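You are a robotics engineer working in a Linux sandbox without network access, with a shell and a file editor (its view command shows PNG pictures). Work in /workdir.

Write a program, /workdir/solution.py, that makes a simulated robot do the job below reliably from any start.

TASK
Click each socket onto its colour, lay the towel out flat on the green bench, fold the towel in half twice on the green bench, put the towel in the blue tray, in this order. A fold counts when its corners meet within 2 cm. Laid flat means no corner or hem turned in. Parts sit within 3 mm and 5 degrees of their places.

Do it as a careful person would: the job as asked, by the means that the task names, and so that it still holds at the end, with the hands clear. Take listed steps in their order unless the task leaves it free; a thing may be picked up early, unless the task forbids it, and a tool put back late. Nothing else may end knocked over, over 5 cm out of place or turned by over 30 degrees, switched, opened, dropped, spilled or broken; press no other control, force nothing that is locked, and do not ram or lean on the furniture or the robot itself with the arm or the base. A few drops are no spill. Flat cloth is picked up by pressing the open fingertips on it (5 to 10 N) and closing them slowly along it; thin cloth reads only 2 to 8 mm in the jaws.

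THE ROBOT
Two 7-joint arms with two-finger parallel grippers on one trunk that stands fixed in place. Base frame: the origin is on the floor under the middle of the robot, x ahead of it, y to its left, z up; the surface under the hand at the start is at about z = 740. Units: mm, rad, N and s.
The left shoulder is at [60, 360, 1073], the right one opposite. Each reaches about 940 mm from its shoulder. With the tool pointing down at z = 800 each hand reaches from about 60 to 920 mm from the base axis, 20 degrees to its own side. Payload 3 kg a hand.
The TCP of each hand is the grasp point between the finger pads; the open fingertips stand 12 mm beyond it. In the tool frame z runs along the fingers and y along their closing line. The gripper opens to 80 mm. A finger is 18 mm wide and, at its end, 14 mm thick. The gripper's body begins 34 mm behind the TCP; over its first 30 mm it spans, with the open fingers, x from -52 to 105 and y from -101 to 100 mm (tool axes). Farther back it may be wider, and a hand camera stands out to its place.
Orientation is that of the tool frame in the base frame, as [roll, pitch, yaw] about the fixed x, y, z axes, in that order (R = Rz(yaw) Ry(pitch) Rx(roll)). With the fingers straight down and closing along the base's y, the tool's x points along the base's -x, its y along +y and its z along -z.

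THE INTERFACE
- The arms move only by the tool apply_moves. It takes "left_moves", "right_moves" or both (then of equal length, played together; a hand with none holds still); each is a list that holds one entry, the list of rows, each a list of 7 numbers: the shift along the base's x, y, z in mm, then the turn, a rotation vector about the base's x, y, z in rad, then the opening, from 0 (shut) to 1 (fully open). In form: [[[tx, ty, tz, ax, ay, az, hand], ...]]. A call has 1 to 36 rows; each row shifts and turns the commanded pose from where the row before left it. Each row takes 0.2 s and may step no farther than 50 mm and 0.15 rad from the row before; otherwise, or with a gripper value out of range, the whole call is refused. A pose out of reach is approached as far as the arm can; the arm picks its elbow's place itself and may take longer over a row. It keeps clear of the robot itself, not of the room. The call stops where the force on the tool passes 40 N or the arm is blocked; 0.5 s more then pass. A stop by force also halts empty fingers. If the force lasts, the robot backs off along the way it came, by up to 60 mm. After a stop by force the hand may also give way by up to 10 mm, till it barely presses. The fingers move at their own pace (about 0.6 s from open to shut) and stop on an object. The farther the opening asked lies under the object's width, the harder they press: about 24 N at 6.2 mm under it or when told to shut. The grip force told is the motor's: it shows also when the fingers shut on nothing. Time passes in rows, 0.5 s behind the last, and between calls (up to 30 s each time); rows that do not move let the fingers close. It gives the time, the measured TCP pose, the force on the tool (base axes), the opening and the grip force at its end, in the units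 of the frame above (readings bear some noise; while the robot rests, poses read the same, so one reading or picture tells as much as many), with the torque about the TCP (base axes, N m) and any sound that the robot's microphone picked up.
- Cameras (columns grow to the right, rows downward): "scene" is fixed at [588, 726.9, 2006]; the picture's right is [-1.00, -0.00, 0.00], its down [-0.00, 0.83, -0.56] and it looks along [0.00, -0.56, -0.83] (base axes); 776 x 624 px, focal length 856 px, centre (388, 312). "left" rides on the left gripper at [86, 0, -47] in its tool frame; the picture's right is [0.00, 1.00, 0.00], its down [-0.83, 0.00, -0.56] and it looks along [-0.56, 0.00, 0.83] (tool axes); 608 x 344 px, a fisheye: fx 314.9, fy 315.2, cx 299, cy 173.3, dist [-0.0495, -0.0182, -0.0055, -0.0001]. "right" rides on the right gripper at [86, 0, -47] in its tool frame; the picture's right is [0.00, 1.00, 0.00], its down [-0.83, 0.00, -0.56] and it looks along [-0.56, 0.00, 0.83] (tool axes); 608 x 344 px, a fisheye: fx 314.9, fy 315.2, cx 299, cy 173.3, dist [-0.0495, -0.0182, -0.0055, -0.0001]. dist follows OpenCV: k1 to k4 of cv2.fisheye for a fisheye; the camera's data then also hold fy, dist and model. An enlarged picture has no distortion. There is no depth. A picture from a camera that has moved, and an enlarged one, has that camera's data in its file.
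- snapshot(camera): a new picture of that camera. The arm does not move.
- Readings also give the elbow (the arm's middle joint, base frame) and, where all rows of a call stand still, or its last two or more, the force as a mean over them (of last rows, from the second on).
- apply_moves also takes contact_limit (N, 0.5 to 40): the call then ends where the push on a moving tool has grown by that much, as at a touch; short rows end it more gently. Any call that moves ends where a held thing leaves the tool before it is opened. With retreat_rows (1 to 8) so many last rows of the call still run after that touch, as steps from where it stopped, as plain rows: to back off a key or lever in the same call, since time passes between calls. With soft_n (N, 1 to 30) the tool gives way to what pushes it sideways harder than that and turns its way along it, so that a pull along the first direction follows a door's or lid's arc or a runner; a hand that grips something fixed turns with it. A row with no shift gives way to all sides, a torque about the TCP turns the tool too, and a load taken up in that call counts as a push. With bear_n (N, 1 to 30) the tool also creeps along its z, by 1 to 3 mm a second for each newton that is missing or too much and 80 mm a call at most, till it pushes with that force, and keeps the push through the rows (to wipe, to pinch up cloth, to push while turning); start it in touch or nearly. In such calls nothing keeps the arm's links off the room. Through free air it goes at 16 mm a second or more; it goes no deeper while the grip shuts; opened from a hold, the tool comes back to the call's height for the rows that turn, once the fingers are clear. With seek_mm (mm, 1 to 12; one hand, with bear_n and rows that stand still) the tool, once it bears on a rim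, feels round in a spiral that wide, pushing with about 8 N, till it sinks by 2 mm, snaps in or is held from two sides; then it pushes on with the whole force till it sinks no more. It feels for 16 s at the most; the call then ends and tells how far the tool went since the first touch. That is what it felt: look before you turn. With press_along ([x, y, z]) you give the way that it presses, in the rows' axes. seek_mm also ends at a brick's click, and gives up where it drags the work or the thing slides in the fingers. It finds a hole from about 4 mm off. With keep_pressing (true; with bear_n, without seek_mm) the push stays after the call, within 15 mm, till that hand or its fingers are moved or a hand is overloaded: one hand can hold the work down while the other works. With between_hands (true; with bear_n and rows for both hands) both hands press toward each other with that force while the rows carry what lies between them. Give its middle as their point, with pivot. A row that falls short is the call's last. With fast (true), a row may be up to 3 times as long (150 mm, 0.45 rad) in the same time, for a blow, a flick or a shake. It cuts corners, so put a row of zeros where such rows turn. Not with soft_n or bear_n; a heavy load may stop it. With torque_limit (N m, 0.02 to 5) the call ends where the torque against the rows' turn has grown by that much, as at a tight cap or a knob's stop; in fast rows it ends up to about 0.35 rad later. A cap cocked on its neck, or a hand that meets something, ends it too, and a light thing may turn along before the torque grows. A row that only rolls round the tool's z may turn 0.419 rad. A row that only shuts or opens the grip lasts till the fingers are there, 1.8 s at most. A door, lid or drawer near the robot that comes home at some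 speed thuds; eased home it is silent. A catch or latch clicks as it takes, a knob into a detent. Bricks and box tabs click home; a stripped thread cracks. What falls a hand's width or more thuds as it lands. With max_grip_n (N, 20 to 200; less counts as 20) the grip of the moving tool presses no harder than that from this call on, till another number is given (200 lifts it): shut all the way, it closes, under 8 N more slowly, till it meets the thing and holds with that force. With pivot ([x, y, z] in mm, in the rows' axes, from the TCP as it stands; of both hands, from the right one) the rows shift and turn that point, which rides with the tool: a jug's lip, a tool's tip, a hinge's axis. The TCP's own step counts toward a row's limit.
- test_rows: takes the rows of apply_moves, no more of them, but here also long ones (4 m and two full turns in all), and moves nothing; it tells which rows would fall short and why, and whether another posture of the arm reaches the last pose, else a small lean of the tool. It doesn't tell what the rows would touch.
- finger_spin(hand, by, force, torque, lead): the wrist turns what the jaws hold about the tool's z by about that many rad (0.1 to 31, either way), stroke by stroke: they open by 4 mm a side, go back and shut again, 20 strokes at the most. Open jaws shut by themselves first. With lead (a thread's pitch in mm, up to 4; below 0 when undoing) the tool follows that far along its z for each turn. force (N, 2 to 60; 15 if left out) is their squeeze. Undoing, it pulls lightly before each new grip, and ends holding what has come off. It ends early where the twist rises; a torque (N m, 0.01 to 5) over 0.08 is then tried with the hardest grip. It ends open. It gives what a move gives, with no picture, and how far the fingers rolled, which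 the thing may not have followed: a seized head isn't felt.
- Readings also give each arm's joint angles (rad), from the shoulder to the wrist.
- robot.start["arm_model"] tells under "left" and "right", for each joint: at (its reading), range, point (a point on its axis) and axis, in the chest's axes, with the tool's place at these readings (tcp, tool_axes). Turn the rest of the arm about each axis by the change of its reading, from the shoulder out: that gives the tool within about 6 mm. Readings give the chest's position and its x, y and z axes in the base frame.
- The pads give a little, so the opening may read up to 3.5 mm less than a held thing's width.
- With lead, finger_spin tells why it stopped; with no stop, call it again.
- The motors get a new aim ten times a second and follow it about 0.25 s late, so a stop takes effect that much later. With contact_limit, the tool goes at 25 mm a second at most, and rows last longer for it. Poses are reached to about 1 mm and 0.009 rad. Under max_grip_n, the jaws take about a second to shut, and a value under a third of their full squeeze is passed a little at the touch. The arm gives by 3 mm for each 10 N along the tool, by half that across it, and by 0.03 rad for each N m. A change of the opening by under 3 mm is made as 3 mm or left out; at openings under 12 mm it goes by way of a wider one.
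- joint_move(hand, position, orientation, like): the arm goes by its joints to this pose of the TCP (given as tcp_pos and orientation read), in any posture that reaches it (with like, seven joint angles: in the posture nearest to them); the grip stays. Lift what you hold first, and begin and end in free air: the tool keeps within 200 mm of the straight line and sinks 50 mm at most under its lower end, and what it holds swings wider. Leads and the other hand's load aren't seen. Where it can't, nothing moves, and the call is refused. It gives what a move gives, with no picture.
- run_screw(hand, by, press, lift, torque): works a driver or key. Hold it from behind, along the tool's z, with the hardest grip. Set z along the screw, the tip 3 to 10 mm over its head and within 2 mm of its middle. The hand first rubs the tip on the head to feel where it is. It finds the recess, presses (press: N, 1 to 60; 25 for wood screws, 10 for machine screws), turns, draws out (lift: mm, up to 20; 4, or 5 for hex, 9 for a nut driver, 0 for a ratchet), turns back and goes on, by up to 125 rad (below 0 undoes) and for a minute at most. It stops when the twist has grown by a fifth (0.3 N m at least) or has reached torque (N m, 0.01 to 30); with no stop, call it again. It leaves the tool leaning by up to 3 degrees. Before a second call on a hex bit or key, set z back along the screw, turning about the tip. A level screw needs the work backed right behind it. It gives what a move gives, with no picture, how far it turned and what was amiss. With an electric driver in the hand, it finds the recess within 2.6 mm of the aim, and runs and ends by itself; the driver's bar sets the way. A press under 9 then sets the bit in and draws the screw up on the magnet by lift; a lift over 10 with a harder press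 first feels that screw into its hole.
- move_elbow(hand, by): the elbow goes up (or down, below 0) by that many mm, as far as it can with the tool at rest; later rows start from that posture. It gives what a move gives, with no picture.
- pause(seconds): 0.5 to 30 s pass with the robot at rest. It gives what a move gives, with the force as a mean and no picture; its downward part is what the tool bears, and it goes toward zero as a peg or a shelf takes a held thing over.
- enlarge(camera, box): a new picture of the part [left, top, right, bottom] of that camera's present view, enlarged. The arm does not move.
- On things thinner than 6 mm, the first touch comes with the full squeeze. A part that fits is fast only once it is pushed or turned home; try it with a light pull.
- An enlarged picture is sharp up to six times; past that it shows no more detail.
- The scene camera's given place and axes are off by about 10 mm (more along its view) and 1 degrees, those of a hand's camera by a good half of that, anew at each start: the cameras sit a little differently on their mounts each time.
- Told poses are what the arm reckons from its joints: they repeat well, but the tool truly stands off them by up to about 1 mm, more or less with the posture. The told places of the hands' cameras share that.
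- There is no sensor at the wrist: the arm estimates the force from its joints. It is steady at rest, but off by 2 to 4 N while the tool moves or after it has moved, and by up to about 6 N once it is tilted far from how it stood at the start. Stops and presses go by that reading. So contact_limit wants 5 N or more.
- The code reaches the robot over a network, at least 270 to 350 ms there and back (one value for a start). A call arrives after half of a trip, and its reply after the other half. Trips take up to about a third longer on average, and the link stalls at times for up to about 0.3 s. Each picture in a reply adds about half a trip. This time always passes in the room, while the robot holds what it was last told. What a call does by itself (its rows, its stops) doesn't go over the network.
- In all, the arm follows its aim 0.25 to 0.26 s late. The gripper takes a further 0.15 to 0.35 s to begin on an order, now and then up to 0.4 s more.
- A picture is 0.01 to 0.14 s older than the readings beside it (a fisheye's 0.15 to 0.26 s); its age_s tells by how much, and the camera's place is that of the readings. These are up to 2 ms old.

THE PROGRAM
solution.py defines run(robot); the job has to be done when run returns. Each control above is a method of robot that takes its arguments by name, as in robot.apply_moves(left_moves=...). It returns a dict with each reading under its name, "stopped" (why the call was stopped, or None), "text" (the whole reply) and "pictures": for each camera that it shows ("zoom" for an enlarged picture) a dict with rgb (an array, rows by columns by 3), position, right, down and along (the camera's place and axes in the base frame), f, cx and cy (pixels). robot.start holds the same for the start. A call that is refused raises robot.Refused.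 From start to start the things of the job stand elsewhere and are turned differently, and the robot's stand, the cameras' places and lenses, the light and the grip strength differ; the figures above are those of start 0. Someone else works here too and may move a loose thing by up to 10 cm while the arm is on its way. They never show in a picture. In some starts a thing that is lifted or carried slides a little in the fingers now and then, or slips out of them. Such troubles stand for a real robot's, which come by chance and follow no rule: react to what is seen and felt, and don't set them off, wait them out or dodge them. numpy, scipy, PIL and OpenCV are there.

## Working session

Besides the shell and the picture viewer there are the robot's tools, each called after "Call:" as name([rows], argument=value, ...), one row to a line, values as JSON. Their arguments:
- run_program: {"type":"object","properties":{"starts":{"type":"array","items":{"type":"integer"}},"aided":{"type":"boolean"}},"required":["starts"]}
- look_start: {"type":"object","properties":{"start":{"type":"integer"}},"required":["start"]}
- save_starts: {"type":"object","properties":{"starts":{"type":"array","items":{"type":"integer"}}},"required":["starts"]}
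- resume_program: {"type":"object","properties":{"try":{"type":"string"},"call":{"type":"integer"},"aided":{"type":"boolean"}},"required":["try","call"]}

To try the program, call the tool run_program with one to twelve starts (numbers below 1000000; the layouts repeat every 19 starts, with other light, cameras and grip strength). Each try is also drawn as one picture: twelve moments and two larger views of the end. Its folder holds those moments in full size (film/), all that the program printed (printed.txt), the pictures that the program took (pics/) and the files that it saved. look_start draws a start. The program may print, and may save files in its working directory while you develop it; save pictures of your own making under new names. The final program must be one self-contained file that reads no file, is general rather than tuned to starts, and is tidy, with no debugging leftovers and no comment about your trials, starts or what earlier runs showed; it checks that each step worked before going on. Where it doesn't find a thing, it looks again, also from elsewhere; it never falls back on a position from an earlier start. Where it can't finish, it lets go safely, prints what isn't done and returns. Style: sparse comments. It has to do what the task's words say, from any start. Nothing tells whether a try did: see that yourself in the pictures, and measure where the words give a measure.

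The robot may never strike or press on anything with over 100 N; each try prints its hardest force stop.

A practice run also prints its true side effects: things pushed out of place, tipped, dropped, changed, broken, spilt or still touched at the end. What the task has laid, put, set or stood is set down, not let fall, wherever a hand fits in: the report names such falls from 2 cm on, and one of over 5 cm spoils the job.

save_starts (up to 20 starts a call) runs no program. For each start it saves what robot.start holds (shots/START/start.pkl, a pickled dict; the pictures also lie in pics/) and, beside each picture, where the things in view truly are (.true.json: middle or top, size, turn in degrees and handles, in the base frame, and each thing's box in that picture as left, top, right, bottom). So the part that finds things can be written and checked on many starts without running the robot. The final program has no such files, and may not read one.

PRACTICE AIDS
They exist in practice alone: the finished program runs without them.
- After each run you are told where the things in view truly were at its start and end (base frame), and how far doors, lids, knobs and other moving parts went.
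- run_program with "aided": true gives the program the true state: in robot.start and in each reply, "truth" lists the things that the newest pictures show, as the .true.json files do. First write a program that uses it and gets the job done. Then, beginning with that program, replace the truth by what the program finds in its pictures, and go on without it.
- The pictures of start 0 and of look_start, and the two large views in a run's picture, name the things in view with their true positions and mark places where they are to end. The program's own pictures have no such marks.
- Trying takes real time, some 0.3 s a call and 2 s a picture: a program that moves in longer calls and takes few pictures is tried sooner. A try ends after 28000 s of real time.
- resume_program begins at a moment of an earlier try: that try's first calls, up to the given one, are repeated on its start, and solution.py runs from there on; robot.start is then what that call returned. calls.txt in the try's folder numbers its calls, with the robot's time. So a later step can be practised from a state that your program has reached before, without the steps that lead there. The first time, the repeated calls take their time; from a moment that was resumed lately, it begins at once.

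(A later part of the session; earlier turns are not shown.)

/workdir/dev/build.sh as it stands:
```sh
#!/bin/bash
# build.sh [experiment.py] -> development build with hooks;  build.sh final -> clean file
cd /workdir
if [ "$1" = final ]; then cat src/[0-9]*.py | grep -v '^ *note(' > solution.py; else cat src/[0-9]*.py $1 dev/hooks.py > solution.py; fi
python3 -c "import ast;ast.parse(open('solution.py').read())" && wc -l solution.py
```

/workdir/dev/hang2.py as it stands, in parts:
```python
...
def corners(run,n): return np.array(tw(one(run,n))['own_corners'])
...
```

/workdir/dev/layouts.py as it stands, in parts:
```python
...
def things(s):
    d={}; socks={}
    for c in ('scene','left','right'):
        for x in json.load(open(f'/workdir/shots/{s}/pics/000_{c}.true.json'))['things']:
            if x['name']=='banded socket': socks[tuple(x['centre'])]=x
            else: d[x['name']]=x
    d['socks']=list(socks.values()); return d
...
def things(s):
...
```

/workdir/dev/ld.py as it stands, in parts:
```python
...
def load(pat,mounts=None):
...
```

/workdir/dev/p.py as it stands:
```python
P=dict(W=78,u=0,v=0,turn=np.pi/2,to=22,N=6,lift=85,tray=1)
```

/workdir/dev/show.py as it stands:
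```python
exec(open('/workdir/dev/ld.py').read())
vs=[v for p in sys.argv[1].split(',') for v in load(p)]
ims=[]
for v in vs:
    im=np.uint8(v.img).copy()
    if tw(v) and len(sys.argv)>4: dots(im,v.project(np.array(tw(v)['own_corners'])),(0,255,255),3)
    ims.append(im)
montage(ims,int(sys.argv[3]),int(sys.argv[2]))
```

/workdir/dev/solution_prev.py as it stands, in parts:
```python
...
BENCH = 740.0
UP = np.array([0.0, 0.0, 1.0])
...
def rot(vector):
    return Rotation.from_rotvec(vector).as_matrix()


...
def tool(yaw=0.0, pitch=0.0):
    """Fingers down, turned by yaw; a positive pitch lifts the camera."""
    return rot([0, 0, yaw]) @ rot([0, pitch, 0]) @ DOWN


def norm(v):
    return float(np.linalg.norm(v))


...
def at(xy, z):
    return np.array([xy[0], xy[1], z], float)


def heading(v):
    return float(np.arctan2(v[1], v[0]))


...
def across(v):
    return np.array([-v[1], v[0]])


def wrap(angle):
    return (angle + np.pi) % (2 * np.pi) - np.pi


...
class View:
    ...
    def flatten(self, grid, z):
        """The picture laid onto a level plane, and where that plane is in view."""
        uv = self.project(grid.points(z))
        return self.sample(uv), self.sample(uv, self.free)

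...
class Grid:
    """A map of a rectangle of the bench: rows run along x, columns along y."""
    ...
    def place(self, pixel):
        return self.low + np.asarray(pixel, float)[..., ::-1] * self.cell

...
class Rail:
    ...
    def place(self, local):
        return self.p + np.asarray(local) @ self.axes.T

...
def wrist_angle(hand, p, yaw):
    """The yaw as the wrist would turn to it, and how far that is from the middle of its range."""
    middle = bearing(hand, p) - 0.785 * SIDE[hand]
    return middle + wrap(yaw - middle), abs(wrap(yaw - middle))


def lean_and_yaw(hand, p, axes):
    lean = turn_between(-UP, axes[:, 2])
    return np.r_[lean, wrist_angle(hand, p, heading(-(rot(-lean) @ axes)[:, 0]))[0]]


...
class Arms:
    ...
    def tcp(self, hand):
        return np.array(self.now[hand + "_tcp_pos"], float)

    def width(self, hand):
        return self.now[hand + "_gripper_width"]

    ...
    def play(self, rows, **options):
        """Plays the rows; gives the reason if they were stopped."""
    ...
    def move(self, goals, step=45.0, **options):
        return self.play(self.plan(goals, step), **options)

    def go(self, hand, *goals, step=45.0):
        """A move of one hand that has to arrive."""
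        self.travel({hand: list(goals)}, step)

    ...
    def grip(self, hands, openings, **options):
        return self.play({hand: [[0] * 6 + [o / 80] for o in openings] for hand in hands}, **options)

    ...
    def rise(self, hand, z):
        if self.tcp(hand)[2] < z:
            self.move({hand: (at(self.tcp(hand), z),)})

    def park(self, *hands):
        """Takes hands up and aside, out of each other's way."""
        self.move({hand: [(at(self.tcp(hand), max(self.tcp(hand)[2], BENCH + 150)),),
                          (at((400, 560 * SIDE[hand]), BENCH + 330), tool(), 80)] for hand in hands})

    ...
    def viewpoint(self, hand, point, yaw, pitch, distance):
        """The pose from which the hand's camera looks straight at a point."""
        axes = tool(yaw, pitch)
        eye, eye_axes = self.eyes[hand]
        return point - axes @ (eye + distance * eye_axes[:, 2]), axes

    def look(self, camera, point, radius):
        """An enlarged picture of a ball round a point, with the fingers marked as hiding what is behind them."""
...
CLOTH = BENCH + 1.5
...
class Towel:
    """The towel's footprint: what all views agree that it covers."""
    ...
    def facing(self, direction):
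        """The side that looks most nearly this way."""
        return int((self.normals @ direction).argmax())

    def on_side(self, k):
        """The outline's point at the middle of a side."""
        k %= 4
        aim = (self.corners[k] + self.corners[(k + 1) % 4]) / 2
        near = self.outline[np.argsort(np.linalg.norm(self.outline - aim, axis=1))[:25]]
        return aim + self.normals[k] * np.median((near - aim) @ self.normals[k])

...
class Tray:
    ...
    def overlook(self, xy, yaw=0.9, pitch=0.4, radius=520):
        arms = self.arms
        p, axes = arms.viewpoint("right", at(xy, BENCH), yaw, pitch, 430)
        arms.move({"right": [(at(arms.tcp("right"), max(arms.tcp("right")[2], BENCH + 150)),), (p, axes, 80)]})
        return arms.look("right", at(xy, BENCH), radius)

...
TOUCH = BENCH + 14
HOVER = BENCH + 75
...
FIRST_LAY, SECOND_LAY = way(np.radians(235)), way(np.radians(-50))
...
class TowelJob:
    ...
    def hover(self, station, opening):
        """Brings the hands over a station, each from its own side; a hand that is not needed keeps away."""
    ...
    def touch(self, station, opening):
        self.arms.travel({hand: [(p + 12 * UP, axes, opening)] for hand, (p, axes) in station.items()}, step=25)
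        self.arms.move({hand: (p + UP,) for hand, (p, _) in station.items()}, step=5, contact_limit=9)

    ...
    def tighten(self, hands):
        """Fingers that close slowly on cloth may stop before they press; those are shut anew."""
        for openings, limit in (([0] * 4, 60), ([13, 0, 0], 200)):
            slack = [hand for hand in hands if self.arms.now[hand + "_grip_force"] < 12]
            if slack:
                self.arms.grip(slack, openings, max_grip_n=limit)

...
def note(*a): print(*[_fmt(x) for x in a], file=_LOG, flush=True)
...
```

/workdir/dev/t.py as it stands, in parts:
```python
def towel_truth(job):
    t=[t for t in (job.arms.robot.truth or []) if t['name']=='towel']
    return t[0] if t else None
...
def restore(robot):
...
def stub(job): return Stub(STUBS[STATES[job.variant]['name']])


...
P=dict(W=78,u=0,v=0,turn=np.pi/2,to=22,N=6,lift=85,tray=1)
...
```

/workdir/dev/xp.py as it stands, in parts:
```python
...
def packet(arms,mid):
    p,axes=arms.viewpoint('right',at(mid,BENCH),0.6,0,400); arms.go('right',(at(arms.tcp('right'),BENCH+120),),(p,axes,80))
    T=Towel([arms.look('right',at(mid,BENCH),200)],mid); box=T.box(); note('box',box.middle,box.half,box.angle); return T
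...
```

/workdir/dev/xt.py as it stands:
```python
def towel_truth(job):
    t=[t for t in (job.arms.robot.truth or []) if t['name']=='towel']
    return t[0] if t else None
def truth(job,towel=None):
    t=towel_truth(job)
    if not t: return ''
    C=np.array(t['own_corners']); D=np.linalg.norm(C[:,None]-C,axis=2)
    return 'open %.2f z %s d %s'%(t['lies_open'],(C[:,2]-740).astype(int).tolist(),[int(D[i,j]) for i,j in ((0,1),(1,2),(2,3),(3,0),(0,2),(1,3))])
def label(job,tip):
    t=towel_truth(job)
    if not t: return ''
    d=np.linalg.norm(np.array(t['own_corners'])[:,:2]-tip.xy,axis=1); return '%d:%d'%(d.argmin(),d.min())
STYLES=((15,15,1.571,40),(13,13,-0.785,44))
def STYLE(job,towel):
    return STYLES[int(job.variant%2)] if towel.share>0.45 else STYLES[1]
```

View /workdir/dev/v.png

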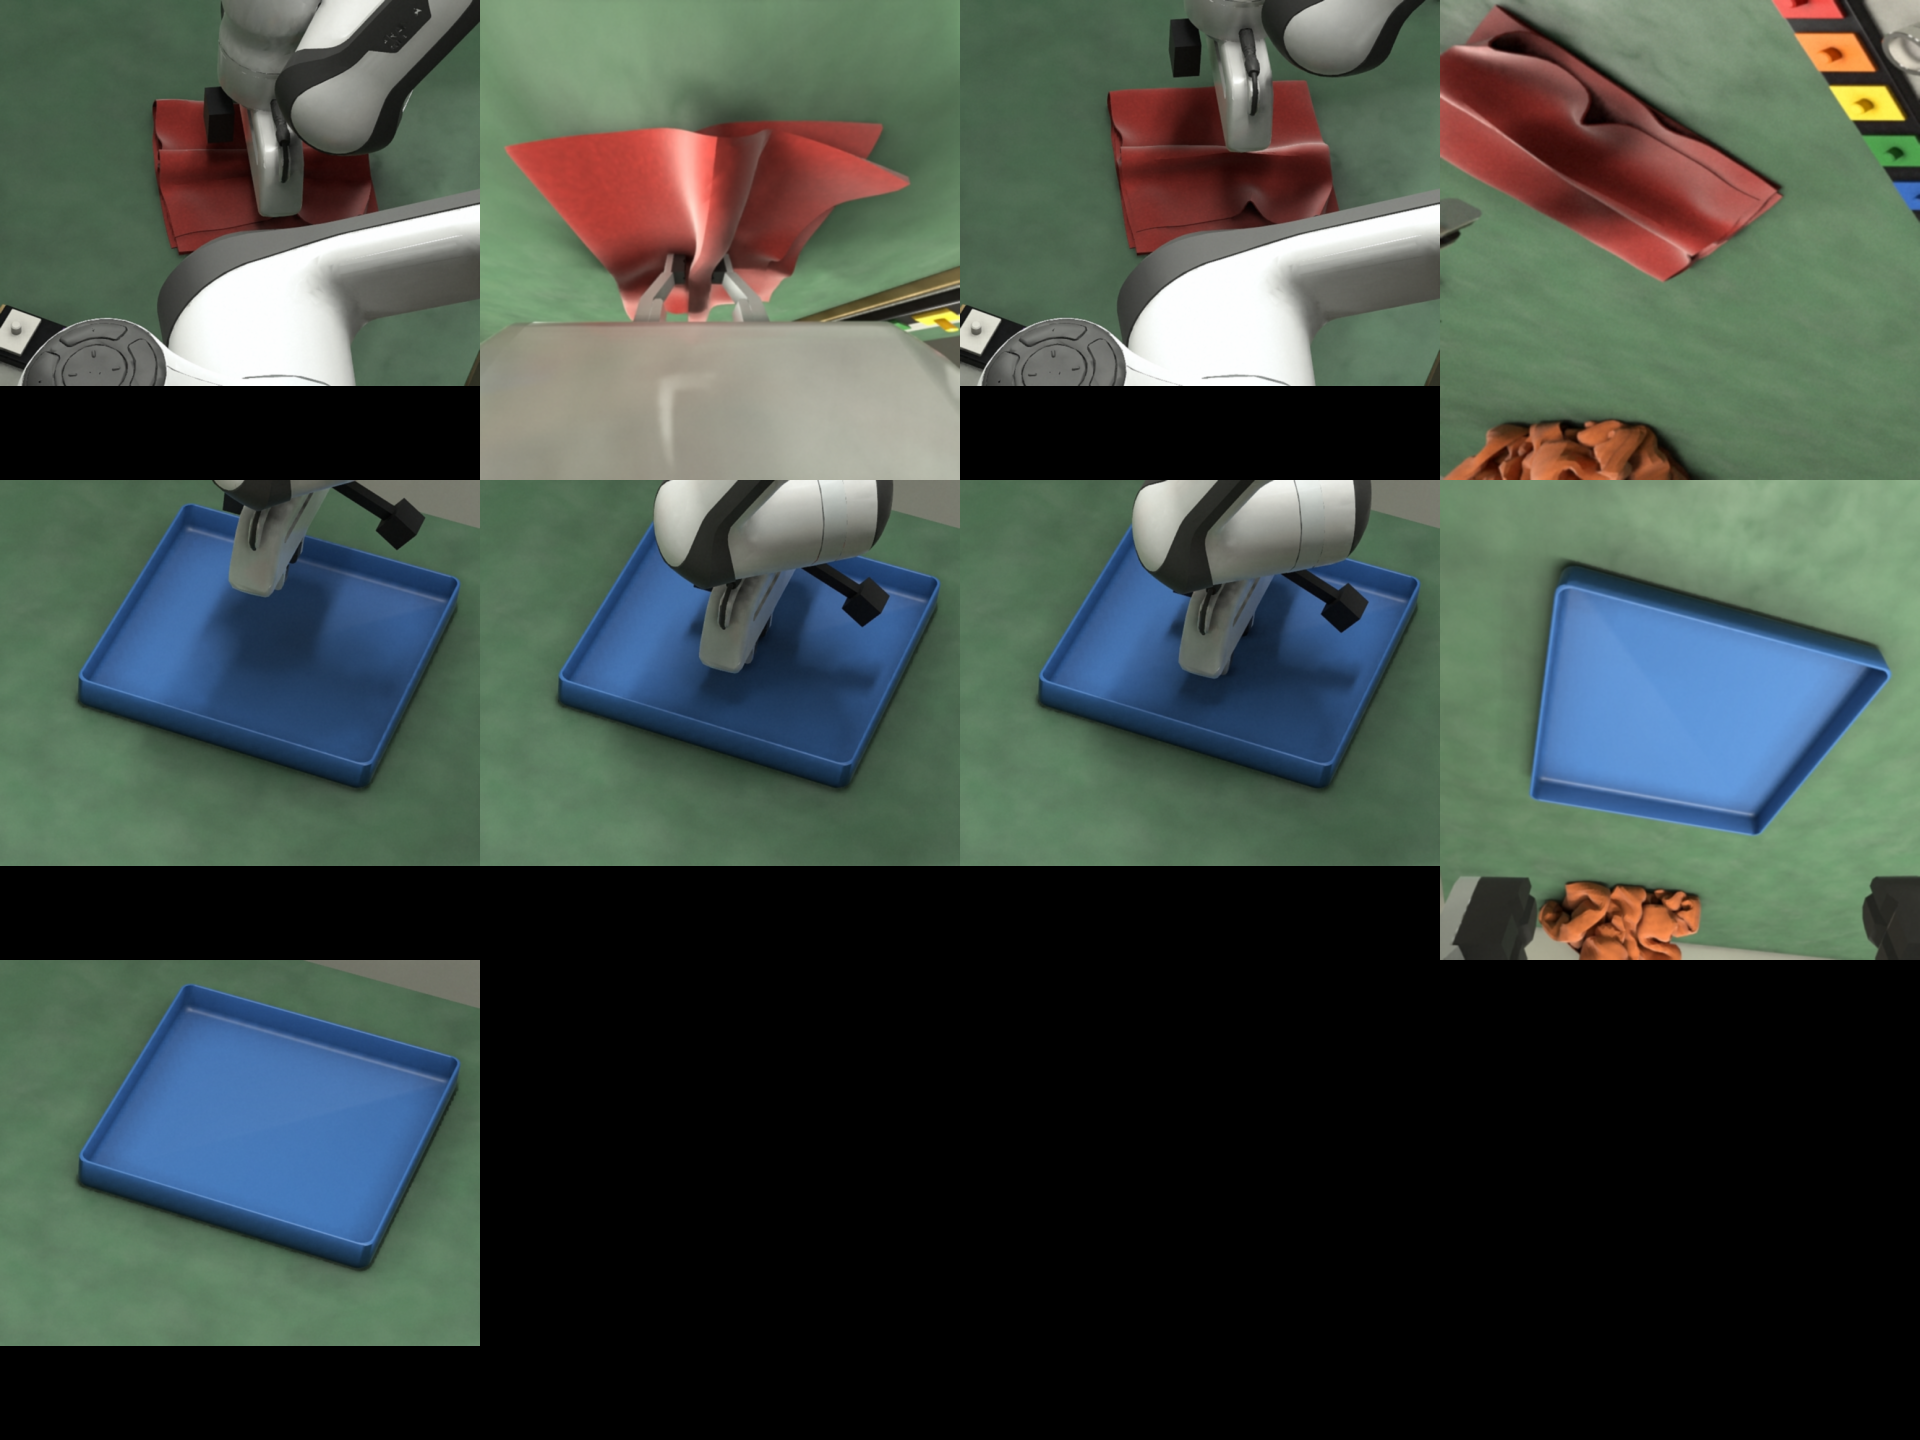

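```bash
cd /workdir; cat > dev/x32.py <<'E'
HARD_CAP=2000
ORDER=[1,2,3,0]
def uv(job,tag,out,point):
    v=job.arms.look('scene',point,170)
    C=np.array(towel_truth(job)['own_corners'])[ORDER]; D=np.linalg.norm(C[:,None]-C,axis=2); Q=C[:,:2]-C[1:3,:2].mean(0)
    note(tag,v.name,C[1,:2],'u',(Q@-out).round().astype(int).tolist(),'v',(Q@across(out)).round().astype(int).tolist(),'z',(C[:,2]-740).astype(int).tolist(),'max %d'%D.max(),'w',job.arms.width('right'))
def run(robot):
    arms,job=restore(robot); packet=stub(job); k=packet.facing(SECOND_LAY); out=packet.normals[k]; place=job.tray.place
    mid=at(packet.middle,750); uv(job,'BENCH',out,mid); note(packet.middle,out,job.near_edge,job.left_limit)
    xy=packet.middle-30*out+40*across(out)
    station={'right':(at(xy,TOUCH+3),tool(heading(out)))}
    job.hover(station,0); job.touch(station,0); arms.grip(['right'],[0]*4,bear_n=4)
    for _ in range(2):
        arms.play({'right':[[*-5*out,0,0,0,0,0]]*4},bear_n=4); uv(job,'STROKE',out,mid)
    arms.rise('right',HOVER)
    middle=packet.middle-40*out
    xy=middle-45*across(out)
    station={'right':(at(xy,TOUCH+3),tool(heading(out)+np.pi/2))}
    job.hover(station,70); job.touch(station,70); arms.grip(['right'],[70]*4,bear_n=5)
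    turn=wrap(-np.pi/2-heading(out)); goal=np.array([job.near_edge+11+48-45,-100.])
    n=24; rows=[[*(goal-xy)/n,0,0,0,turn/n,70/80]]*n
    arms.play({'right':rows},bear_n=5); out=np.array([0,-1.]); uv(job,'SLID',out,at(goal,750)); arms.rise('right',BENCH+120)
    arms.park('right'); uv(job,'SLID',out,at(goal,750)); arms.look('right',at(goal,740),200)
E
cat dev/xt.py dev/st408.py dev/x32.py > dev/t.py; dev/build.sh dev/t.py; python3 - <<'E'
import pickle,sys
s=pickle.load(open('/workdir/shots/0/start.pkl','rb')); m=s['arm_model']['right']
print(m)
sys.path.insert(0,'/workdir/dev'); import layouts
for n in range(19):
    d=layouts.things(n); print(n,d['green bench']['top'],d['green bench'].get('size'),d['green bench']['yaw'],d['blue tray']['centre'][:2],d['socket rail']['centre'][:2],d['socket board']['centre'][:2])
E
```

```text
2164 solution.py
{'at': [0.21991, -0.05201, 0.09215, 2.14047, 0.00524, 1.05261, 0.3084], 'range': [[-2.86234, 2.86234], [-1.72788, 1.72788], [-2.86234, 2.86234], [0.10472, 3.03687], [-2.86234, 2.86234], [-0.57596, 3.12414], [-3.64774, 2.07694]], 'point': [[60.0, -360.0, 0.0], [60.0, -360.0, 0.0], [44.0, -363.6, 315.6], [122.4, -338.3, 319.8], [479.0, -223.9, 201.4], [479.0, -223.9, 201.4], [562.8, -197.2, 94.4]], 'axis': [[0.0, 0.0, 1.0], [-0.2181, 0.9759, 0.0], [-0.0507, -0.0113, 0.9987], [-0.3068, 0.9518, -0.0048], [0.8277, 0.2643, -0.4951], [-0.3043, 0.9526, -0.0002], [0.0002, -0.0001, -1.0]], 'slides': [False, False, False, False, False, False, False], 'tcp': [562.9, -197.2, -5.6], 'tool_axes': [[-1.0, -0.0008, -0.0002], [-0.0008, 1.0, -0.0001], [0.0002, -0.0001, -1.0]]}
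0 [670.0, -160.0, 740.0] [1280.0, 810.0] -90.0 [487.0, -468.0] [511.0, 109.0] [467.0, 175.0]
1 [670.0, -160.0, 740.0] [1280.0, 810.0] -90.0 [443.0, -479.0] [508.0, 73.0] [461.0, 155.0]
2 [670.0, -160.0, 740.0] [1280.0, 810.0] -90.0 [447.0, -415.0] [572.0, 67.0] [469.0, 167.0]
3 [670.0, -160.0, 740.0] [1280.0, 810.0] -90.0 [505.0, -515.0] [465.0, 112.0] [465.0, 170.0]
4 [770.0, -10.0, 740.0] [1280.0, 810.0] -90.0 [612.0, -366.0] [569.0, 243.0] [566.0, 301.0]
5 [770.0, -110.0, 740.0] [1280.0, 810.0] -90.0 [606.0, -496.0] [563.0, 154.0] [561.0, 212.0]
6 [720.0, -110.0, 740.0] [1280.0, 810.0] -90.0 [485.0, -439.0] [539.0, 119.0] [515.0, 220.0]
7 [770.0, -110.0, 740.0] [1280.0, 810.0] -90.0 [578.0, -475.0] [557.0, 156.0] [565.0, 214.0]
8 [720.0, -110.0, 740.0] [1280.0, 810.0] -90.0 [496.0, -450.0] [530.0, 171.0] [526.0, 229.0]
9 [720.0, -110.0, 740.0] [1280.0, 810.0] -90.0 [498.0, -428.0] [515.0, 162.0] [515.0, 220.0]
10 [670.0, -110.0, 740.0] [1280.0, 810.0] -90.0 [431.0, -357.0] [585.0, 119.0] [458.0, 212.0]
11 [720.0, -160.0, 740.0] [1280.0, 810.0] -90.0 [461.0, -510.0] [587.0, 112.0] [525.0, 172.0]
12 [770.0, -10.0, 740.0] [1280.0, 810.0] -90.0 [566.0, -374.0] [565.0, 262.0] [565.0, 320.0]
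13 [770.0, -10.0, 740.0] [1280.0, 810.0] -90.0 [568.0, -329.0] [567.0, 266.0] [565.0, 324.0]
14 [670.0, -160.0, 740.0] [1280.0, 810.0] -90.0 [475.0, -482.0] [480.0, 125.0] [479.0, 183.0]
15 [720.0, -110.0, 740.0] [1280.0, 810.0] -90.0 [551.0, -476.0] [510.0, 170.0] [508.0, 228.0]
16 [670.0, -60.0, 740.0] [1280.0, 810.0] -90.0 [472.0, -396.0] [451.0, 213.0] [457.0, 270.0]
17 [720.0, -10.0, 740.0] [1280.0, 810.0] -90.0 [560.0, -373.0] [504.0, 252.0] [507.0, 310.0]
18 [670.0, -160.0, 740.0] [1280.0, 810.0] -90.0 [496.0, -483.0] [465.0, 112.0] [465.0, 170.0]
```

Call:
resume_program(try="058_start408", call=154, aided=true)

```text
start 408: the program ran to its end; ended at 413 s after 23 calls; force stops 0; side effects: towel tray was pushed out of place; picture: runs/075_start408/film.png
truly, at the start (base frame, mm): socket rail middle [515.0, 162.0, 763.0], turned -90.0 degrees; banded socket middle [601.0, 255.0, 768.0], turned -66.0 degrees; banded socket middle [554.0, 277.0, 768.0], turned -36.0 degrees; banded socket middle [400.0, 320.0, 756.0], turned -65.0 degrees; banded socket middle [564.0, 229.0, 768.0], turned 78.0 degrees; banded socket middle [351.0, 224.0, 768.0], turned -71.0 degrees; banded socket middle [345.0, 343.0, 752.0], turned 11.0 degrees; banded socket middle [349.0, 269.0, 768.0], turned -40.0 degrees; banded socket middle [439.0, 229.0, 768.0], turned 147.0 degrees; towel middle [526.0, -78.0, 761.0], its own corners [[551.0, -105.0, 741.0], [603.0, -1.0, 745.0], [491.0, -9.0, 741.0], [490.0, -201.0, 741.0]], 22% lying open; green bench top [720.0, -110.0, 740.0], turned -90.0 degrees; towel tray top [498.0, -428.0, 744.0], turned -95.0 degrees; socket board middle [515.0, 220.0, 746.0], turned -90.0 degrees; blue tray middle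 [498.0, -428.0, 755.0], turned -95.0 degrees
truly, at the end (base frame, mm): socket rail middle [515.0, 162.0, 763.0], turned -90.0 degrees; banded socket middle [601.0, 255.0, 768.0], turned -66.0 degrees; banded socket middle [554.0, 277.0, 768.0], turned -36.0 degrees; banded socket middle [400.0, 320.0, 756.0], turned -65.0 degrees; banded socket middle [564.0, 229.0, 768.0], turned 78.0 degrees; banded socket middle [351.0, 224.0, 768.0], turned -71.0 degrees; banded socket middle [345.0, 343.0, 752.0], turned 11.0 degrees; banded socket middle [349.0, 269.0, 768.0], turned -40.0 degrees; banded socket middle [439.0, 229.0, 768.0], turned 147.0 degrees; towel middle [370.0, -104.0, 743.0], its own corners [[458.0, -19.0, 741.0], [458.0, -14.0, 745.0], [453.0, -9.0, 745.0], [453.0, -11.0, 741.0]], 26% lying open; green bench top [720.0, -110.0, 740.0], turned -90.0 degrees; towel tray top [560.0, -519.0, 744.0], turned -90.0 degrees; blue tray middle [560.0, -519.0, 755.0], turned -90.0 degrees
```

```bash
cd /workdir; cat runs/075*/log.txt | cut -c1-160; python3 dev/show.py '075_start408/v00[3-9]*' 800 2
```

```text
RESUMED 050_start408:127 370.80
  #1 v001_uv scene
BENCH v001_uv [573.0,20.0] u (-6 1 -1 -10) v (6 0 0 5) z (5 5 1 1) max 12 w 79.40
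[542.2,-103.7] [0.5,-0.87] 306.00 126.00
  #2 t=381 33  (l [398.8,560.1,1069.3] (0 0 -2) 0.00 22) (r [561.8,-59.2,816.4] (1 0 -2) 0.00 22)  
  #3 t=383 2  (r [561.5,-56.7,768.7] (1 2 -1) 0.00 22)  
  #4 t=384 3 {'contact_limit': 9} (r [562.3,-58.2,758.3] (2 1 0) 0.00 22)  
  #5 t=386 4 {'bear_n': 4} (r [562.4,-57.8,756.0] (0 0 5) 0.00 22)  
  #6 t=388 4 {'bear_n': 4} (r [553.2,-41.2,755.9] (2 -1 4) 0.00 22)  
  #7 v002_uv scene
STROKE v002_uv [563.0,36.0] u (-6 1 -1 -10) v (5 0 0 5) z (5 5 1 1) max 12 w 0.00
  #8 t=390 4 {'bear_n': 4} (r [543.2,-23.9,755.8] (2 -1 3) 0.00 22)  
  #9 v003_uv scene
STROKE v003_uv [554.0,54.0] u (-6 1 -1 -10) v (6 0 0 5) z (5 6 1 1) max 12 w 0.00
  #10 t=392 2  (r [542.2,-23.9,812.3] (1 2 -2) 0.00 22)  
  #11 t=396 15  (l [399.9,560.2,1070.4] (-1 0 -2) 70.30 0) (r [482.8,-91.5,814.9] (1 1 -1) 69.60 0)  
  #12 t=397 2  (r [483.6,-91.5,769.1] (1 3 0) 69.60 0)  
  #13 t=398 3 {'contact_limit': 9} (r [483.4,-90.4,758.3] (1 1 0) 69.60 0)  
  #14 t=400 4 {'bear_n': 5} (r [483.6,-90.1,755.9] (0 0 6) 69.60 0)  
  #15 t=406 24 {'bear_n': 5} (r [320.6,-100.0,756.0] (3 1 5) 69.60 0)  
  #16 v004_uv scene
SLID v004_uv [453.0,-9.0] u (-5 1 -1 -9) v (6 0 0 5) z (5 5 1 1) max 11 w 69.60
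  #17 t=408 3  (r [319.9,-100.0,858.1] (1 1 -3) 69.60 0)  
  #18 t=412 13  (r [400.2,-560.2,1069.7] (1 1 -2) 79.80 0)  
  #19 v005_uv scene
SLID v005_uv [453.0,-9.0] u (-4 1 -1 -9) v (5 0 0 5) z (5 5 1 1) max 11 w 79.80
  #20 v006_run right
real time 64.32
```

View /workdir/dev/v.png

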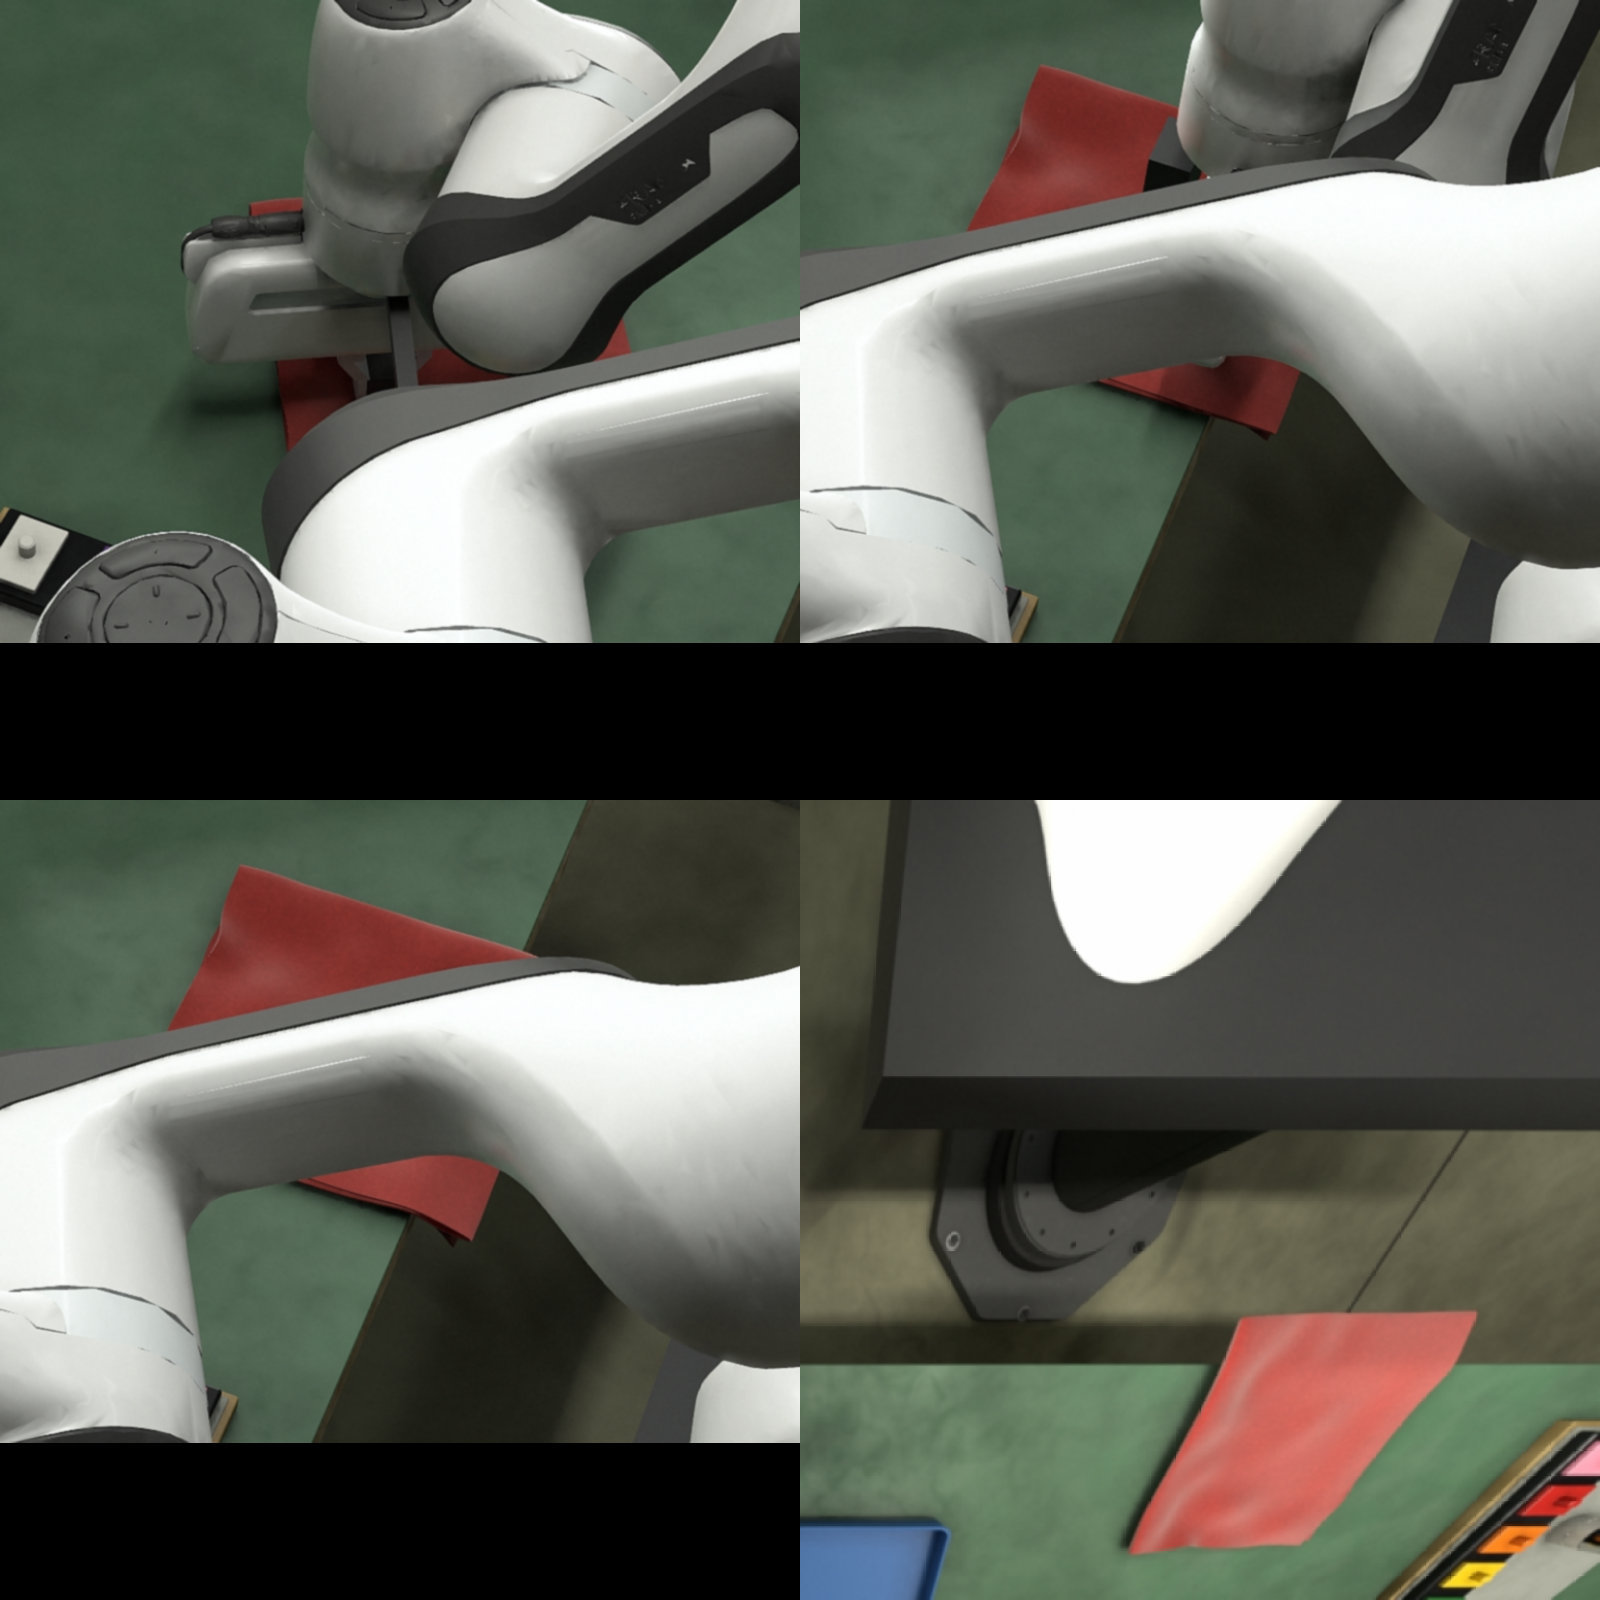

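```bash
cd /workdir; cat > dev/x33.py <<'E'
HARD_CAP=2000
ORDER=[1,2,3,0]
def uv(job,tag,out,point):
    v=job.arms.look('scene',point,170)
    C=np.array(towel_truth(job)['own_corners'])[ORDER]; D=np.linalg.norm(C[:,None]-C,axis=2); Q=C[:,:2]-C[1:3,:2].mean(0)
    note(tag,v.name,C[1,:2],'u',(Q@-out).round().astype(int).tolist(),'v',(Q@across(out)).round().astype(int).tolist(),'z',(C[:,2]-740).astype(int).tolist(),'max %d'%D.max(),'w',job.arms.width('right'))
def run(robot):
    arms,job=restore(robot); packet=stub(job); k=packet.facing(SECOND_LAY); out=packet.normals[k]; place=job.tray.place
    mid=at(packet.middle,750); uv(job,'BENCH',out,mid); note(P); W=P['W']
    axes = rot(at(P.get('tilt',0.04) * across(out), 0)) @ tool(heading(out) + np.pi / 2)
    station = {"right": (at(packet.on_side(k) - (W / 2 - 5) * out, TOUCH+2), axes)}
    job.hover(station,W); job.touch(station,W)
    def see():
        arms.look('right',arms.tcp('right'),60); arms.look('left',arms.tcp('right'),70)
    p,a=arms.viewpoint('left',at(packet.on_side(k)-20*out,755),heading(across(out))+np.pi,0,330)
    p=at(packet.on_side(k)-20*out+290*across(out),BENCH+45); 
    if P.get('left'): arms.go('left',(at(p,BENCH+200),tool(heading(across(out))+np.pi+P['left'],0),80),(p,))
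    gaps=np.r_[[W]*5,np.arange(W-4,8,-4),[0]*4]
    creep=np.r_[0,0,-np.diff(np.maximum(gaps,6))[:-1]]/2
    arms.play({"right": [[*-c * out, 0, 0, 0, 0, gap / 80] for c, gap in zip(creep, gaps)]}, bear_n=P['N'])
    job.tighten(station); uv(job,'SCOOPED',out,mid); see()
    p=arms.tcp('right')
    arms.move({'right':(p+10*UP,)},step=5); uv(job,'LIFT',out,mid); see()
    arms.move({'right':(p+at(50*out,20),)},step=15); uv(job,'PULL',out,mid); see()
E
echo "P=dict(W=56,N=20)" > dev/p.py
cat dev/xt.py dev/st408.py dev/p.py dev/x33.py > dev/t.py; dev/build.sh dev/t.py
python3 - <<'E'
exec(open('/workdir/dev/ld.py').read())
v=load('075_start408/v006*')[0]
g=Grid(np.array([0,-500.]),np.array([400,100.]),1.0); rgb,_=v.flatten(g,740)
col=rgb[:,300:360].mean((1,2)); print([(int(g.xy[i,0,0]),int(col[i])) for i in range(100,220,4)])
cv2.imwrite('/workdir/dev/v2.png',np.uint8(rgb)[...,::-1])
E
```

```text
2166 solution.py
[(100, 63), (104, 63), (108, 64), (112, 64), (116, 65), (120, 65), (124, 66), (128, 66), (132, 67), (136, 67), (140, 67), (144, 67), (148, 68), (152, 68), (156, 68), (160, 68), (164, 59), (168, 45), (172, 43), (176, 40), (180, 38), (184, 40), (188, 69), (192, 68), (196, 67), (200, 65), (204, 64), (208, 64), (212, 73), (216, 87)]
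```

Call:
resume_program(try="058_start408", call=154, aided=true)

```text
start 408: the program ran to its end; ended at 395 s after 19 calls; force stops 0; side effects: towel tray was pushed out of place; shop towel is still touched; picture: runs/076_start408/film.png
truly, at the start (base frame, mm): socket rail middle [515.0, 162.0, 763.0], turned -90.0 degrees; banded socket middle [601.0, 255.0, 768.0], turned -66.0 degrees; banded socket middle [554.0, 277.0, 768.0], turned -36.0 degrees; banded socket middle [400.0, 320.0, 756.0], turned -65.0 degrees; banded socket middle [564.0, 229.0, 768.0], turned 78.0 degrees; banded socket middle [351.0, 224.0, 768.0], turned -71.0 degrees; banded socket middle [345.0, 343.0, 752.0], turned 11.0 degrees; banded socket middle [349.0, 269.0, 768.0], turned -40.0 degrees; banded socket middle [439.0, 229.0, 768.0], turned 147.0 degrees; towel middle [526.0, -78.0, 761.0], its own corners [[551.0, -105.0, 741.0], [603.0, -1.0, 745.0], [491.0, -9.0, 741.0], [490.0, -201.0, 741.0]], 22% lying open; green bench top [720.0, -110.0, 740.0], turned -90.0 degrees; towel tray top [498.0, -428.0, 744.0], turned -95.0 degrees; socket board middle [515.0, 220.0, 746.0], turned -90.0 degrees; blue tray middle [498.0, -428.0, 755.0], turned -95.0 degrees
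truly, at the end (base frame, mm): socket rail middle [515.0, 162.0, 763.0], turned -90.0 degrees; banded socket middle [601.0, 255.0, 768.0], turned -66.0 degrees; banded socket middle [554.0, 277.0, 768.0], turned -36.0 degrees; banded socket middle [400.0, 320.0, 756.0], turned -65.0 degrees; banded socket middle [564.0, 229.0, 768.0], turned 78.0 degrees; banded socket middle [351.0, 224.0, 768.0], turned -71.0 degrees; banded socket middle [345.0, 343.0, 752.0], turned 11.0 degrees; banded socket middle [349.0, 269.0, 768.0], turned -40.0 degrees; banded socket middle [439.0, 229.0, 768.0], turned 147.0 degrees; towel middle [566.0, -136.0, 751.0], its own corners [[598.0, -18.0, 741.0], [598.0, -29.0, 746.0], [590.0, -14.0, 746.0], [589.0, -14.0, 741.0]], 22% lying open; green bench top [720.0, -110.0, 740.0], turned -90.0 degrees; towel tray top [560.0, -519.0, 744.0], turned -90.0 degrees; blue tray middle [560.0, -519.0, 755.0], turned -90.0 degrees; socket board middle [515.0, 220.0, 746.0], turned -90.0 degrees
```

```bash
cd /workdir; cat runs/076*/log.txt | cut -c1-160; python3 dev/show.py '076_start408/v00[2-9]*,076_start408/v01*' 480 3
```

```text
RESUMED 050_start408:127 370.80
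  #1 v001_uv scene
BENCH v001_uv [573.0,20.0] u (-6 1 -1 -10) v (6 0 0 5) z (5 5 1 1) max 12 w 79.40
{'W': 56, 'N': 20}
  #2 t=378 20  (l [398.6,559.6,1069.8] (-1 0 -2) 56.00 0) (r [577.8,-163.2,815.8] (0 1 -1) 55.60 0)  
  #3 t=380 2  (r [578.3,-163.1,767.6] (2 2 -1) 55.60 0)  
  #4 t=381 3 {'contact_limit': 9} (r [577.7,-163.7,757.1] (1 2 0) 55.60 0)  
  #5 t=386 20 {'bear_n': 20} (r [568.9,-143.6,754.8] (3 -4 20) 15.70 28)  
  #6 v002_uv scene
SCOOPED v002_uv [572.0,22.0] u (-6 1 -1 -10) v (6 0 0 5) z (5 5 1 1) max 12 w 15.70
  #7 v003_see right
  #8 v004_see left
  #9 t=390 2  (r [564.9,-142.5,755.6] (2 0 0) 12.60 28)  
  #10 v005_uv scene
LIFT v005_uv [567.0,28.0] u (-10 1 -1 -9) v (5 0 0 5) z (5 6 1 1) max 11 w 12.60
  #11 v006_see right
  #12 v007_see left
  #13 t=393 4  (r [594.1,-186.3,774.2] (0 1 -1) 8.40 28)  
  #14 v008_uv scene
PULL v008_uv [590.0,-14.0] u (-17 0 0 -8) v (0 0 0 5) z (6 6 1 1) max 18 w 8.40
  #15 v009_see right
  #16 v010_see left
real time 52.60
```

View /workdir/dev/v.png

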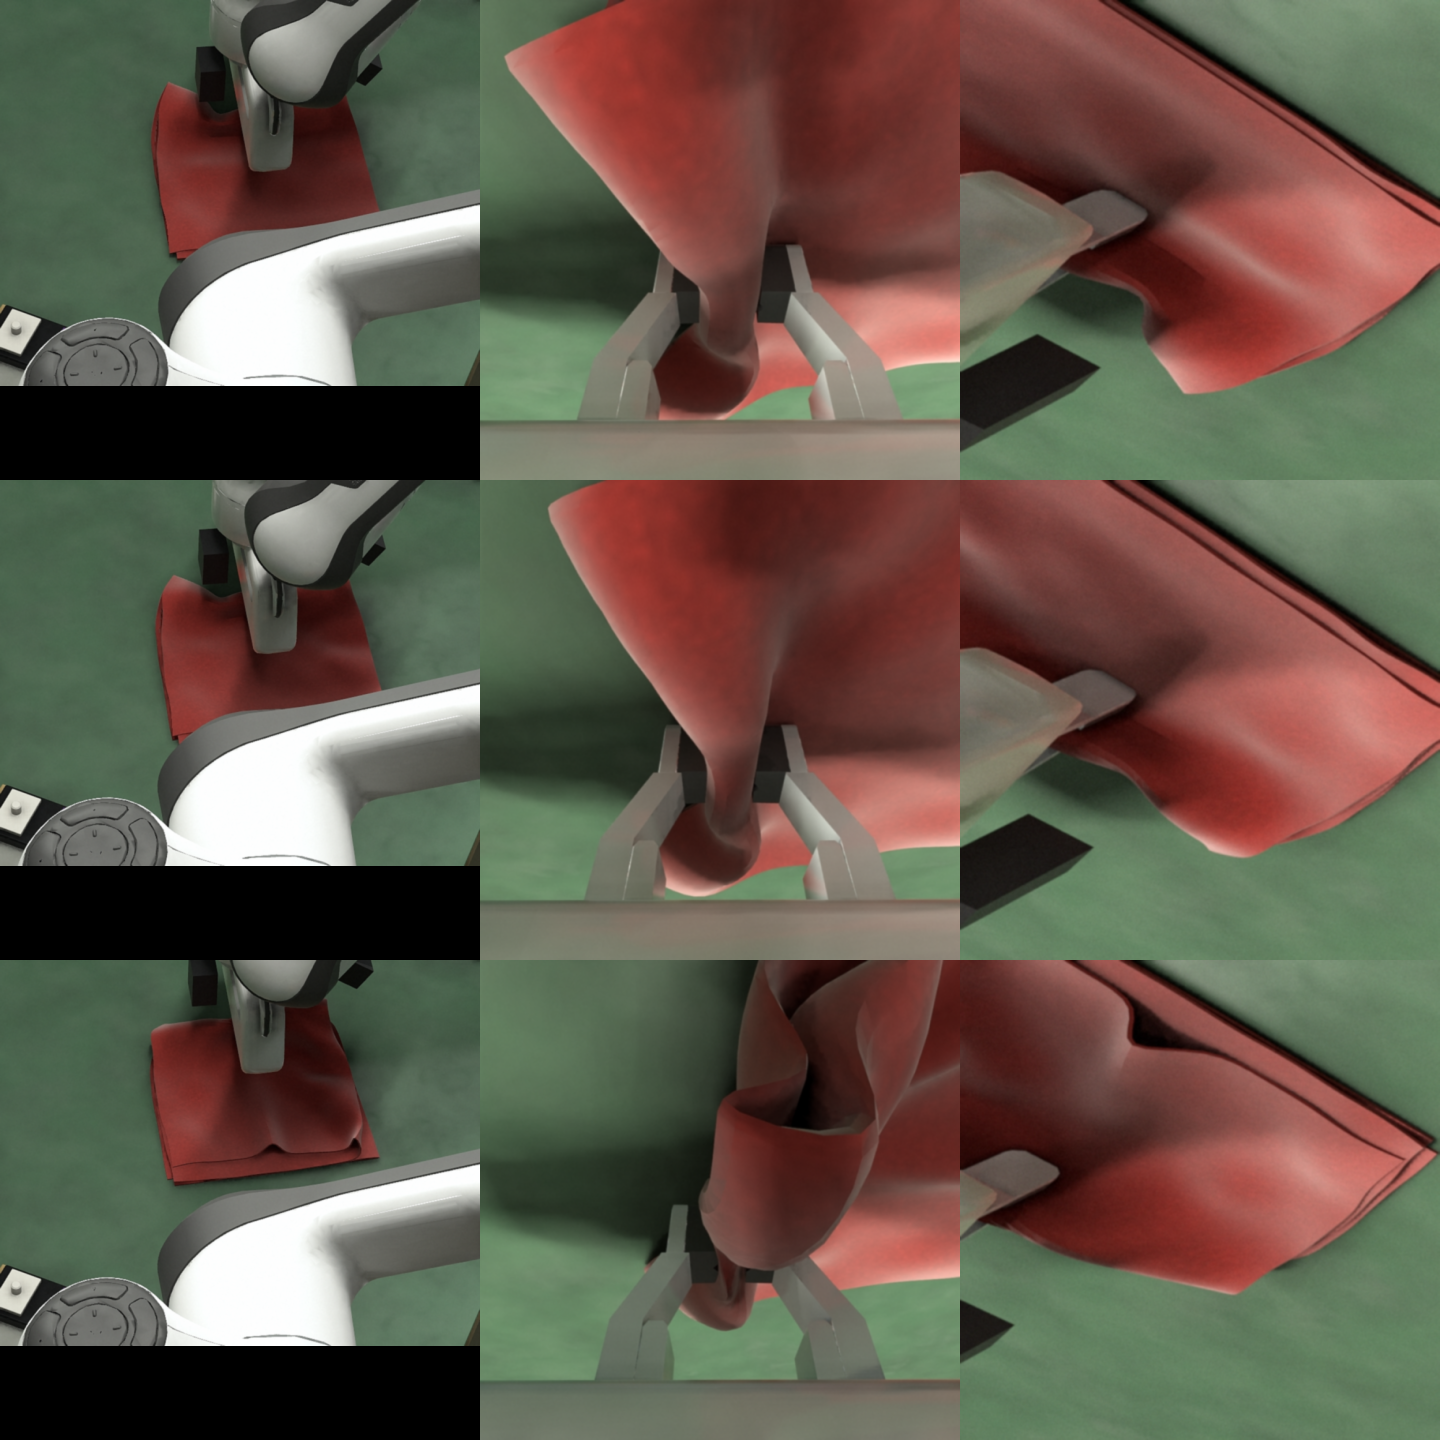

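```bash
cd /workdir; cat > dev/x34.py <<'E'
HARD_CAP=2000
ORDER=[1,2,3,0]
def uv(job,tag,out):
    job.arms.look('scene',at(job.tray.place.middle,750),170)
    C=np.array(towel_truth(job)['own_corners'])[ORDER]; D=np.linalg.norm(C[:,None]-C,axis=2); Q=C[:,:2]-job.tray.place.middle
    note(tag,'u',(Q@-out).round().astype(int).tolist(),'v',(Q@across(out)).round().astype(int).tolist(),'z',(C[:,2]-740).astype(int).tolist(),'max %d'%D.max())
def run(robot):
    arms,job=restore(robot); note('VARIANT',P); place=job.tray.place
    packet = Towel([job.tray.overlook(place.middle, yaw, -0.2, 240) for yaw in (0.3, 2.4)], place.middle, z=CLOTH + 5)
    k=packet.facing([0,-1]); out=np.array([0,-1.]); uv(job,'BEFORE',out); back=-out; side=across(out); W=P['W']
    note(place.middle,packet.corners[(k+2)%4])
    xy=packet.corners[(k+2)%4]-P['in']*side-P['from']*back
    p,axes=min([(at(xy,TOUCH+8),tool(heading(back)+t)) for t in (0,np.pi)],key=lambda q:wrist_angle('right',q[0],lean_and_yaw('right',*q)[3])[1])
    arms.go('right',(at(arms.tcp('right'),BENCH+130),),(at(xy,HOVER+20),axes,W)); job.touch({'right':(p,axes)},W)
    arms.grip(['right'],[W]*5,bear_n=P['N'])
    for d in P['steps']:
        n=max(int(abs(d)/3),2); arms.play({'right':[[*d/n*back,0,0,0,0,W/80]]*n},bear_n=P['N']); uv(job,'PUSH',out)
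    arms.rise('right',BENCH+100); uv(job,'OFF',out)
    job.tray.overlook(place.middle, 0.3, -0.2, 200); job.tray.overlook(place.middle, 2.4, -0.2, 200)
E
echo "P={'W':50,'in':55,'from':50,'N':3,'steps':(20,6,6,6,6,-25)}" > dev/p.py
cat dev/xt.py dev/st408.py dev/p.py dev/x34.py > dev/t.py; dev/build.sh dev/t.py
```

```text
2161 solution.py
```

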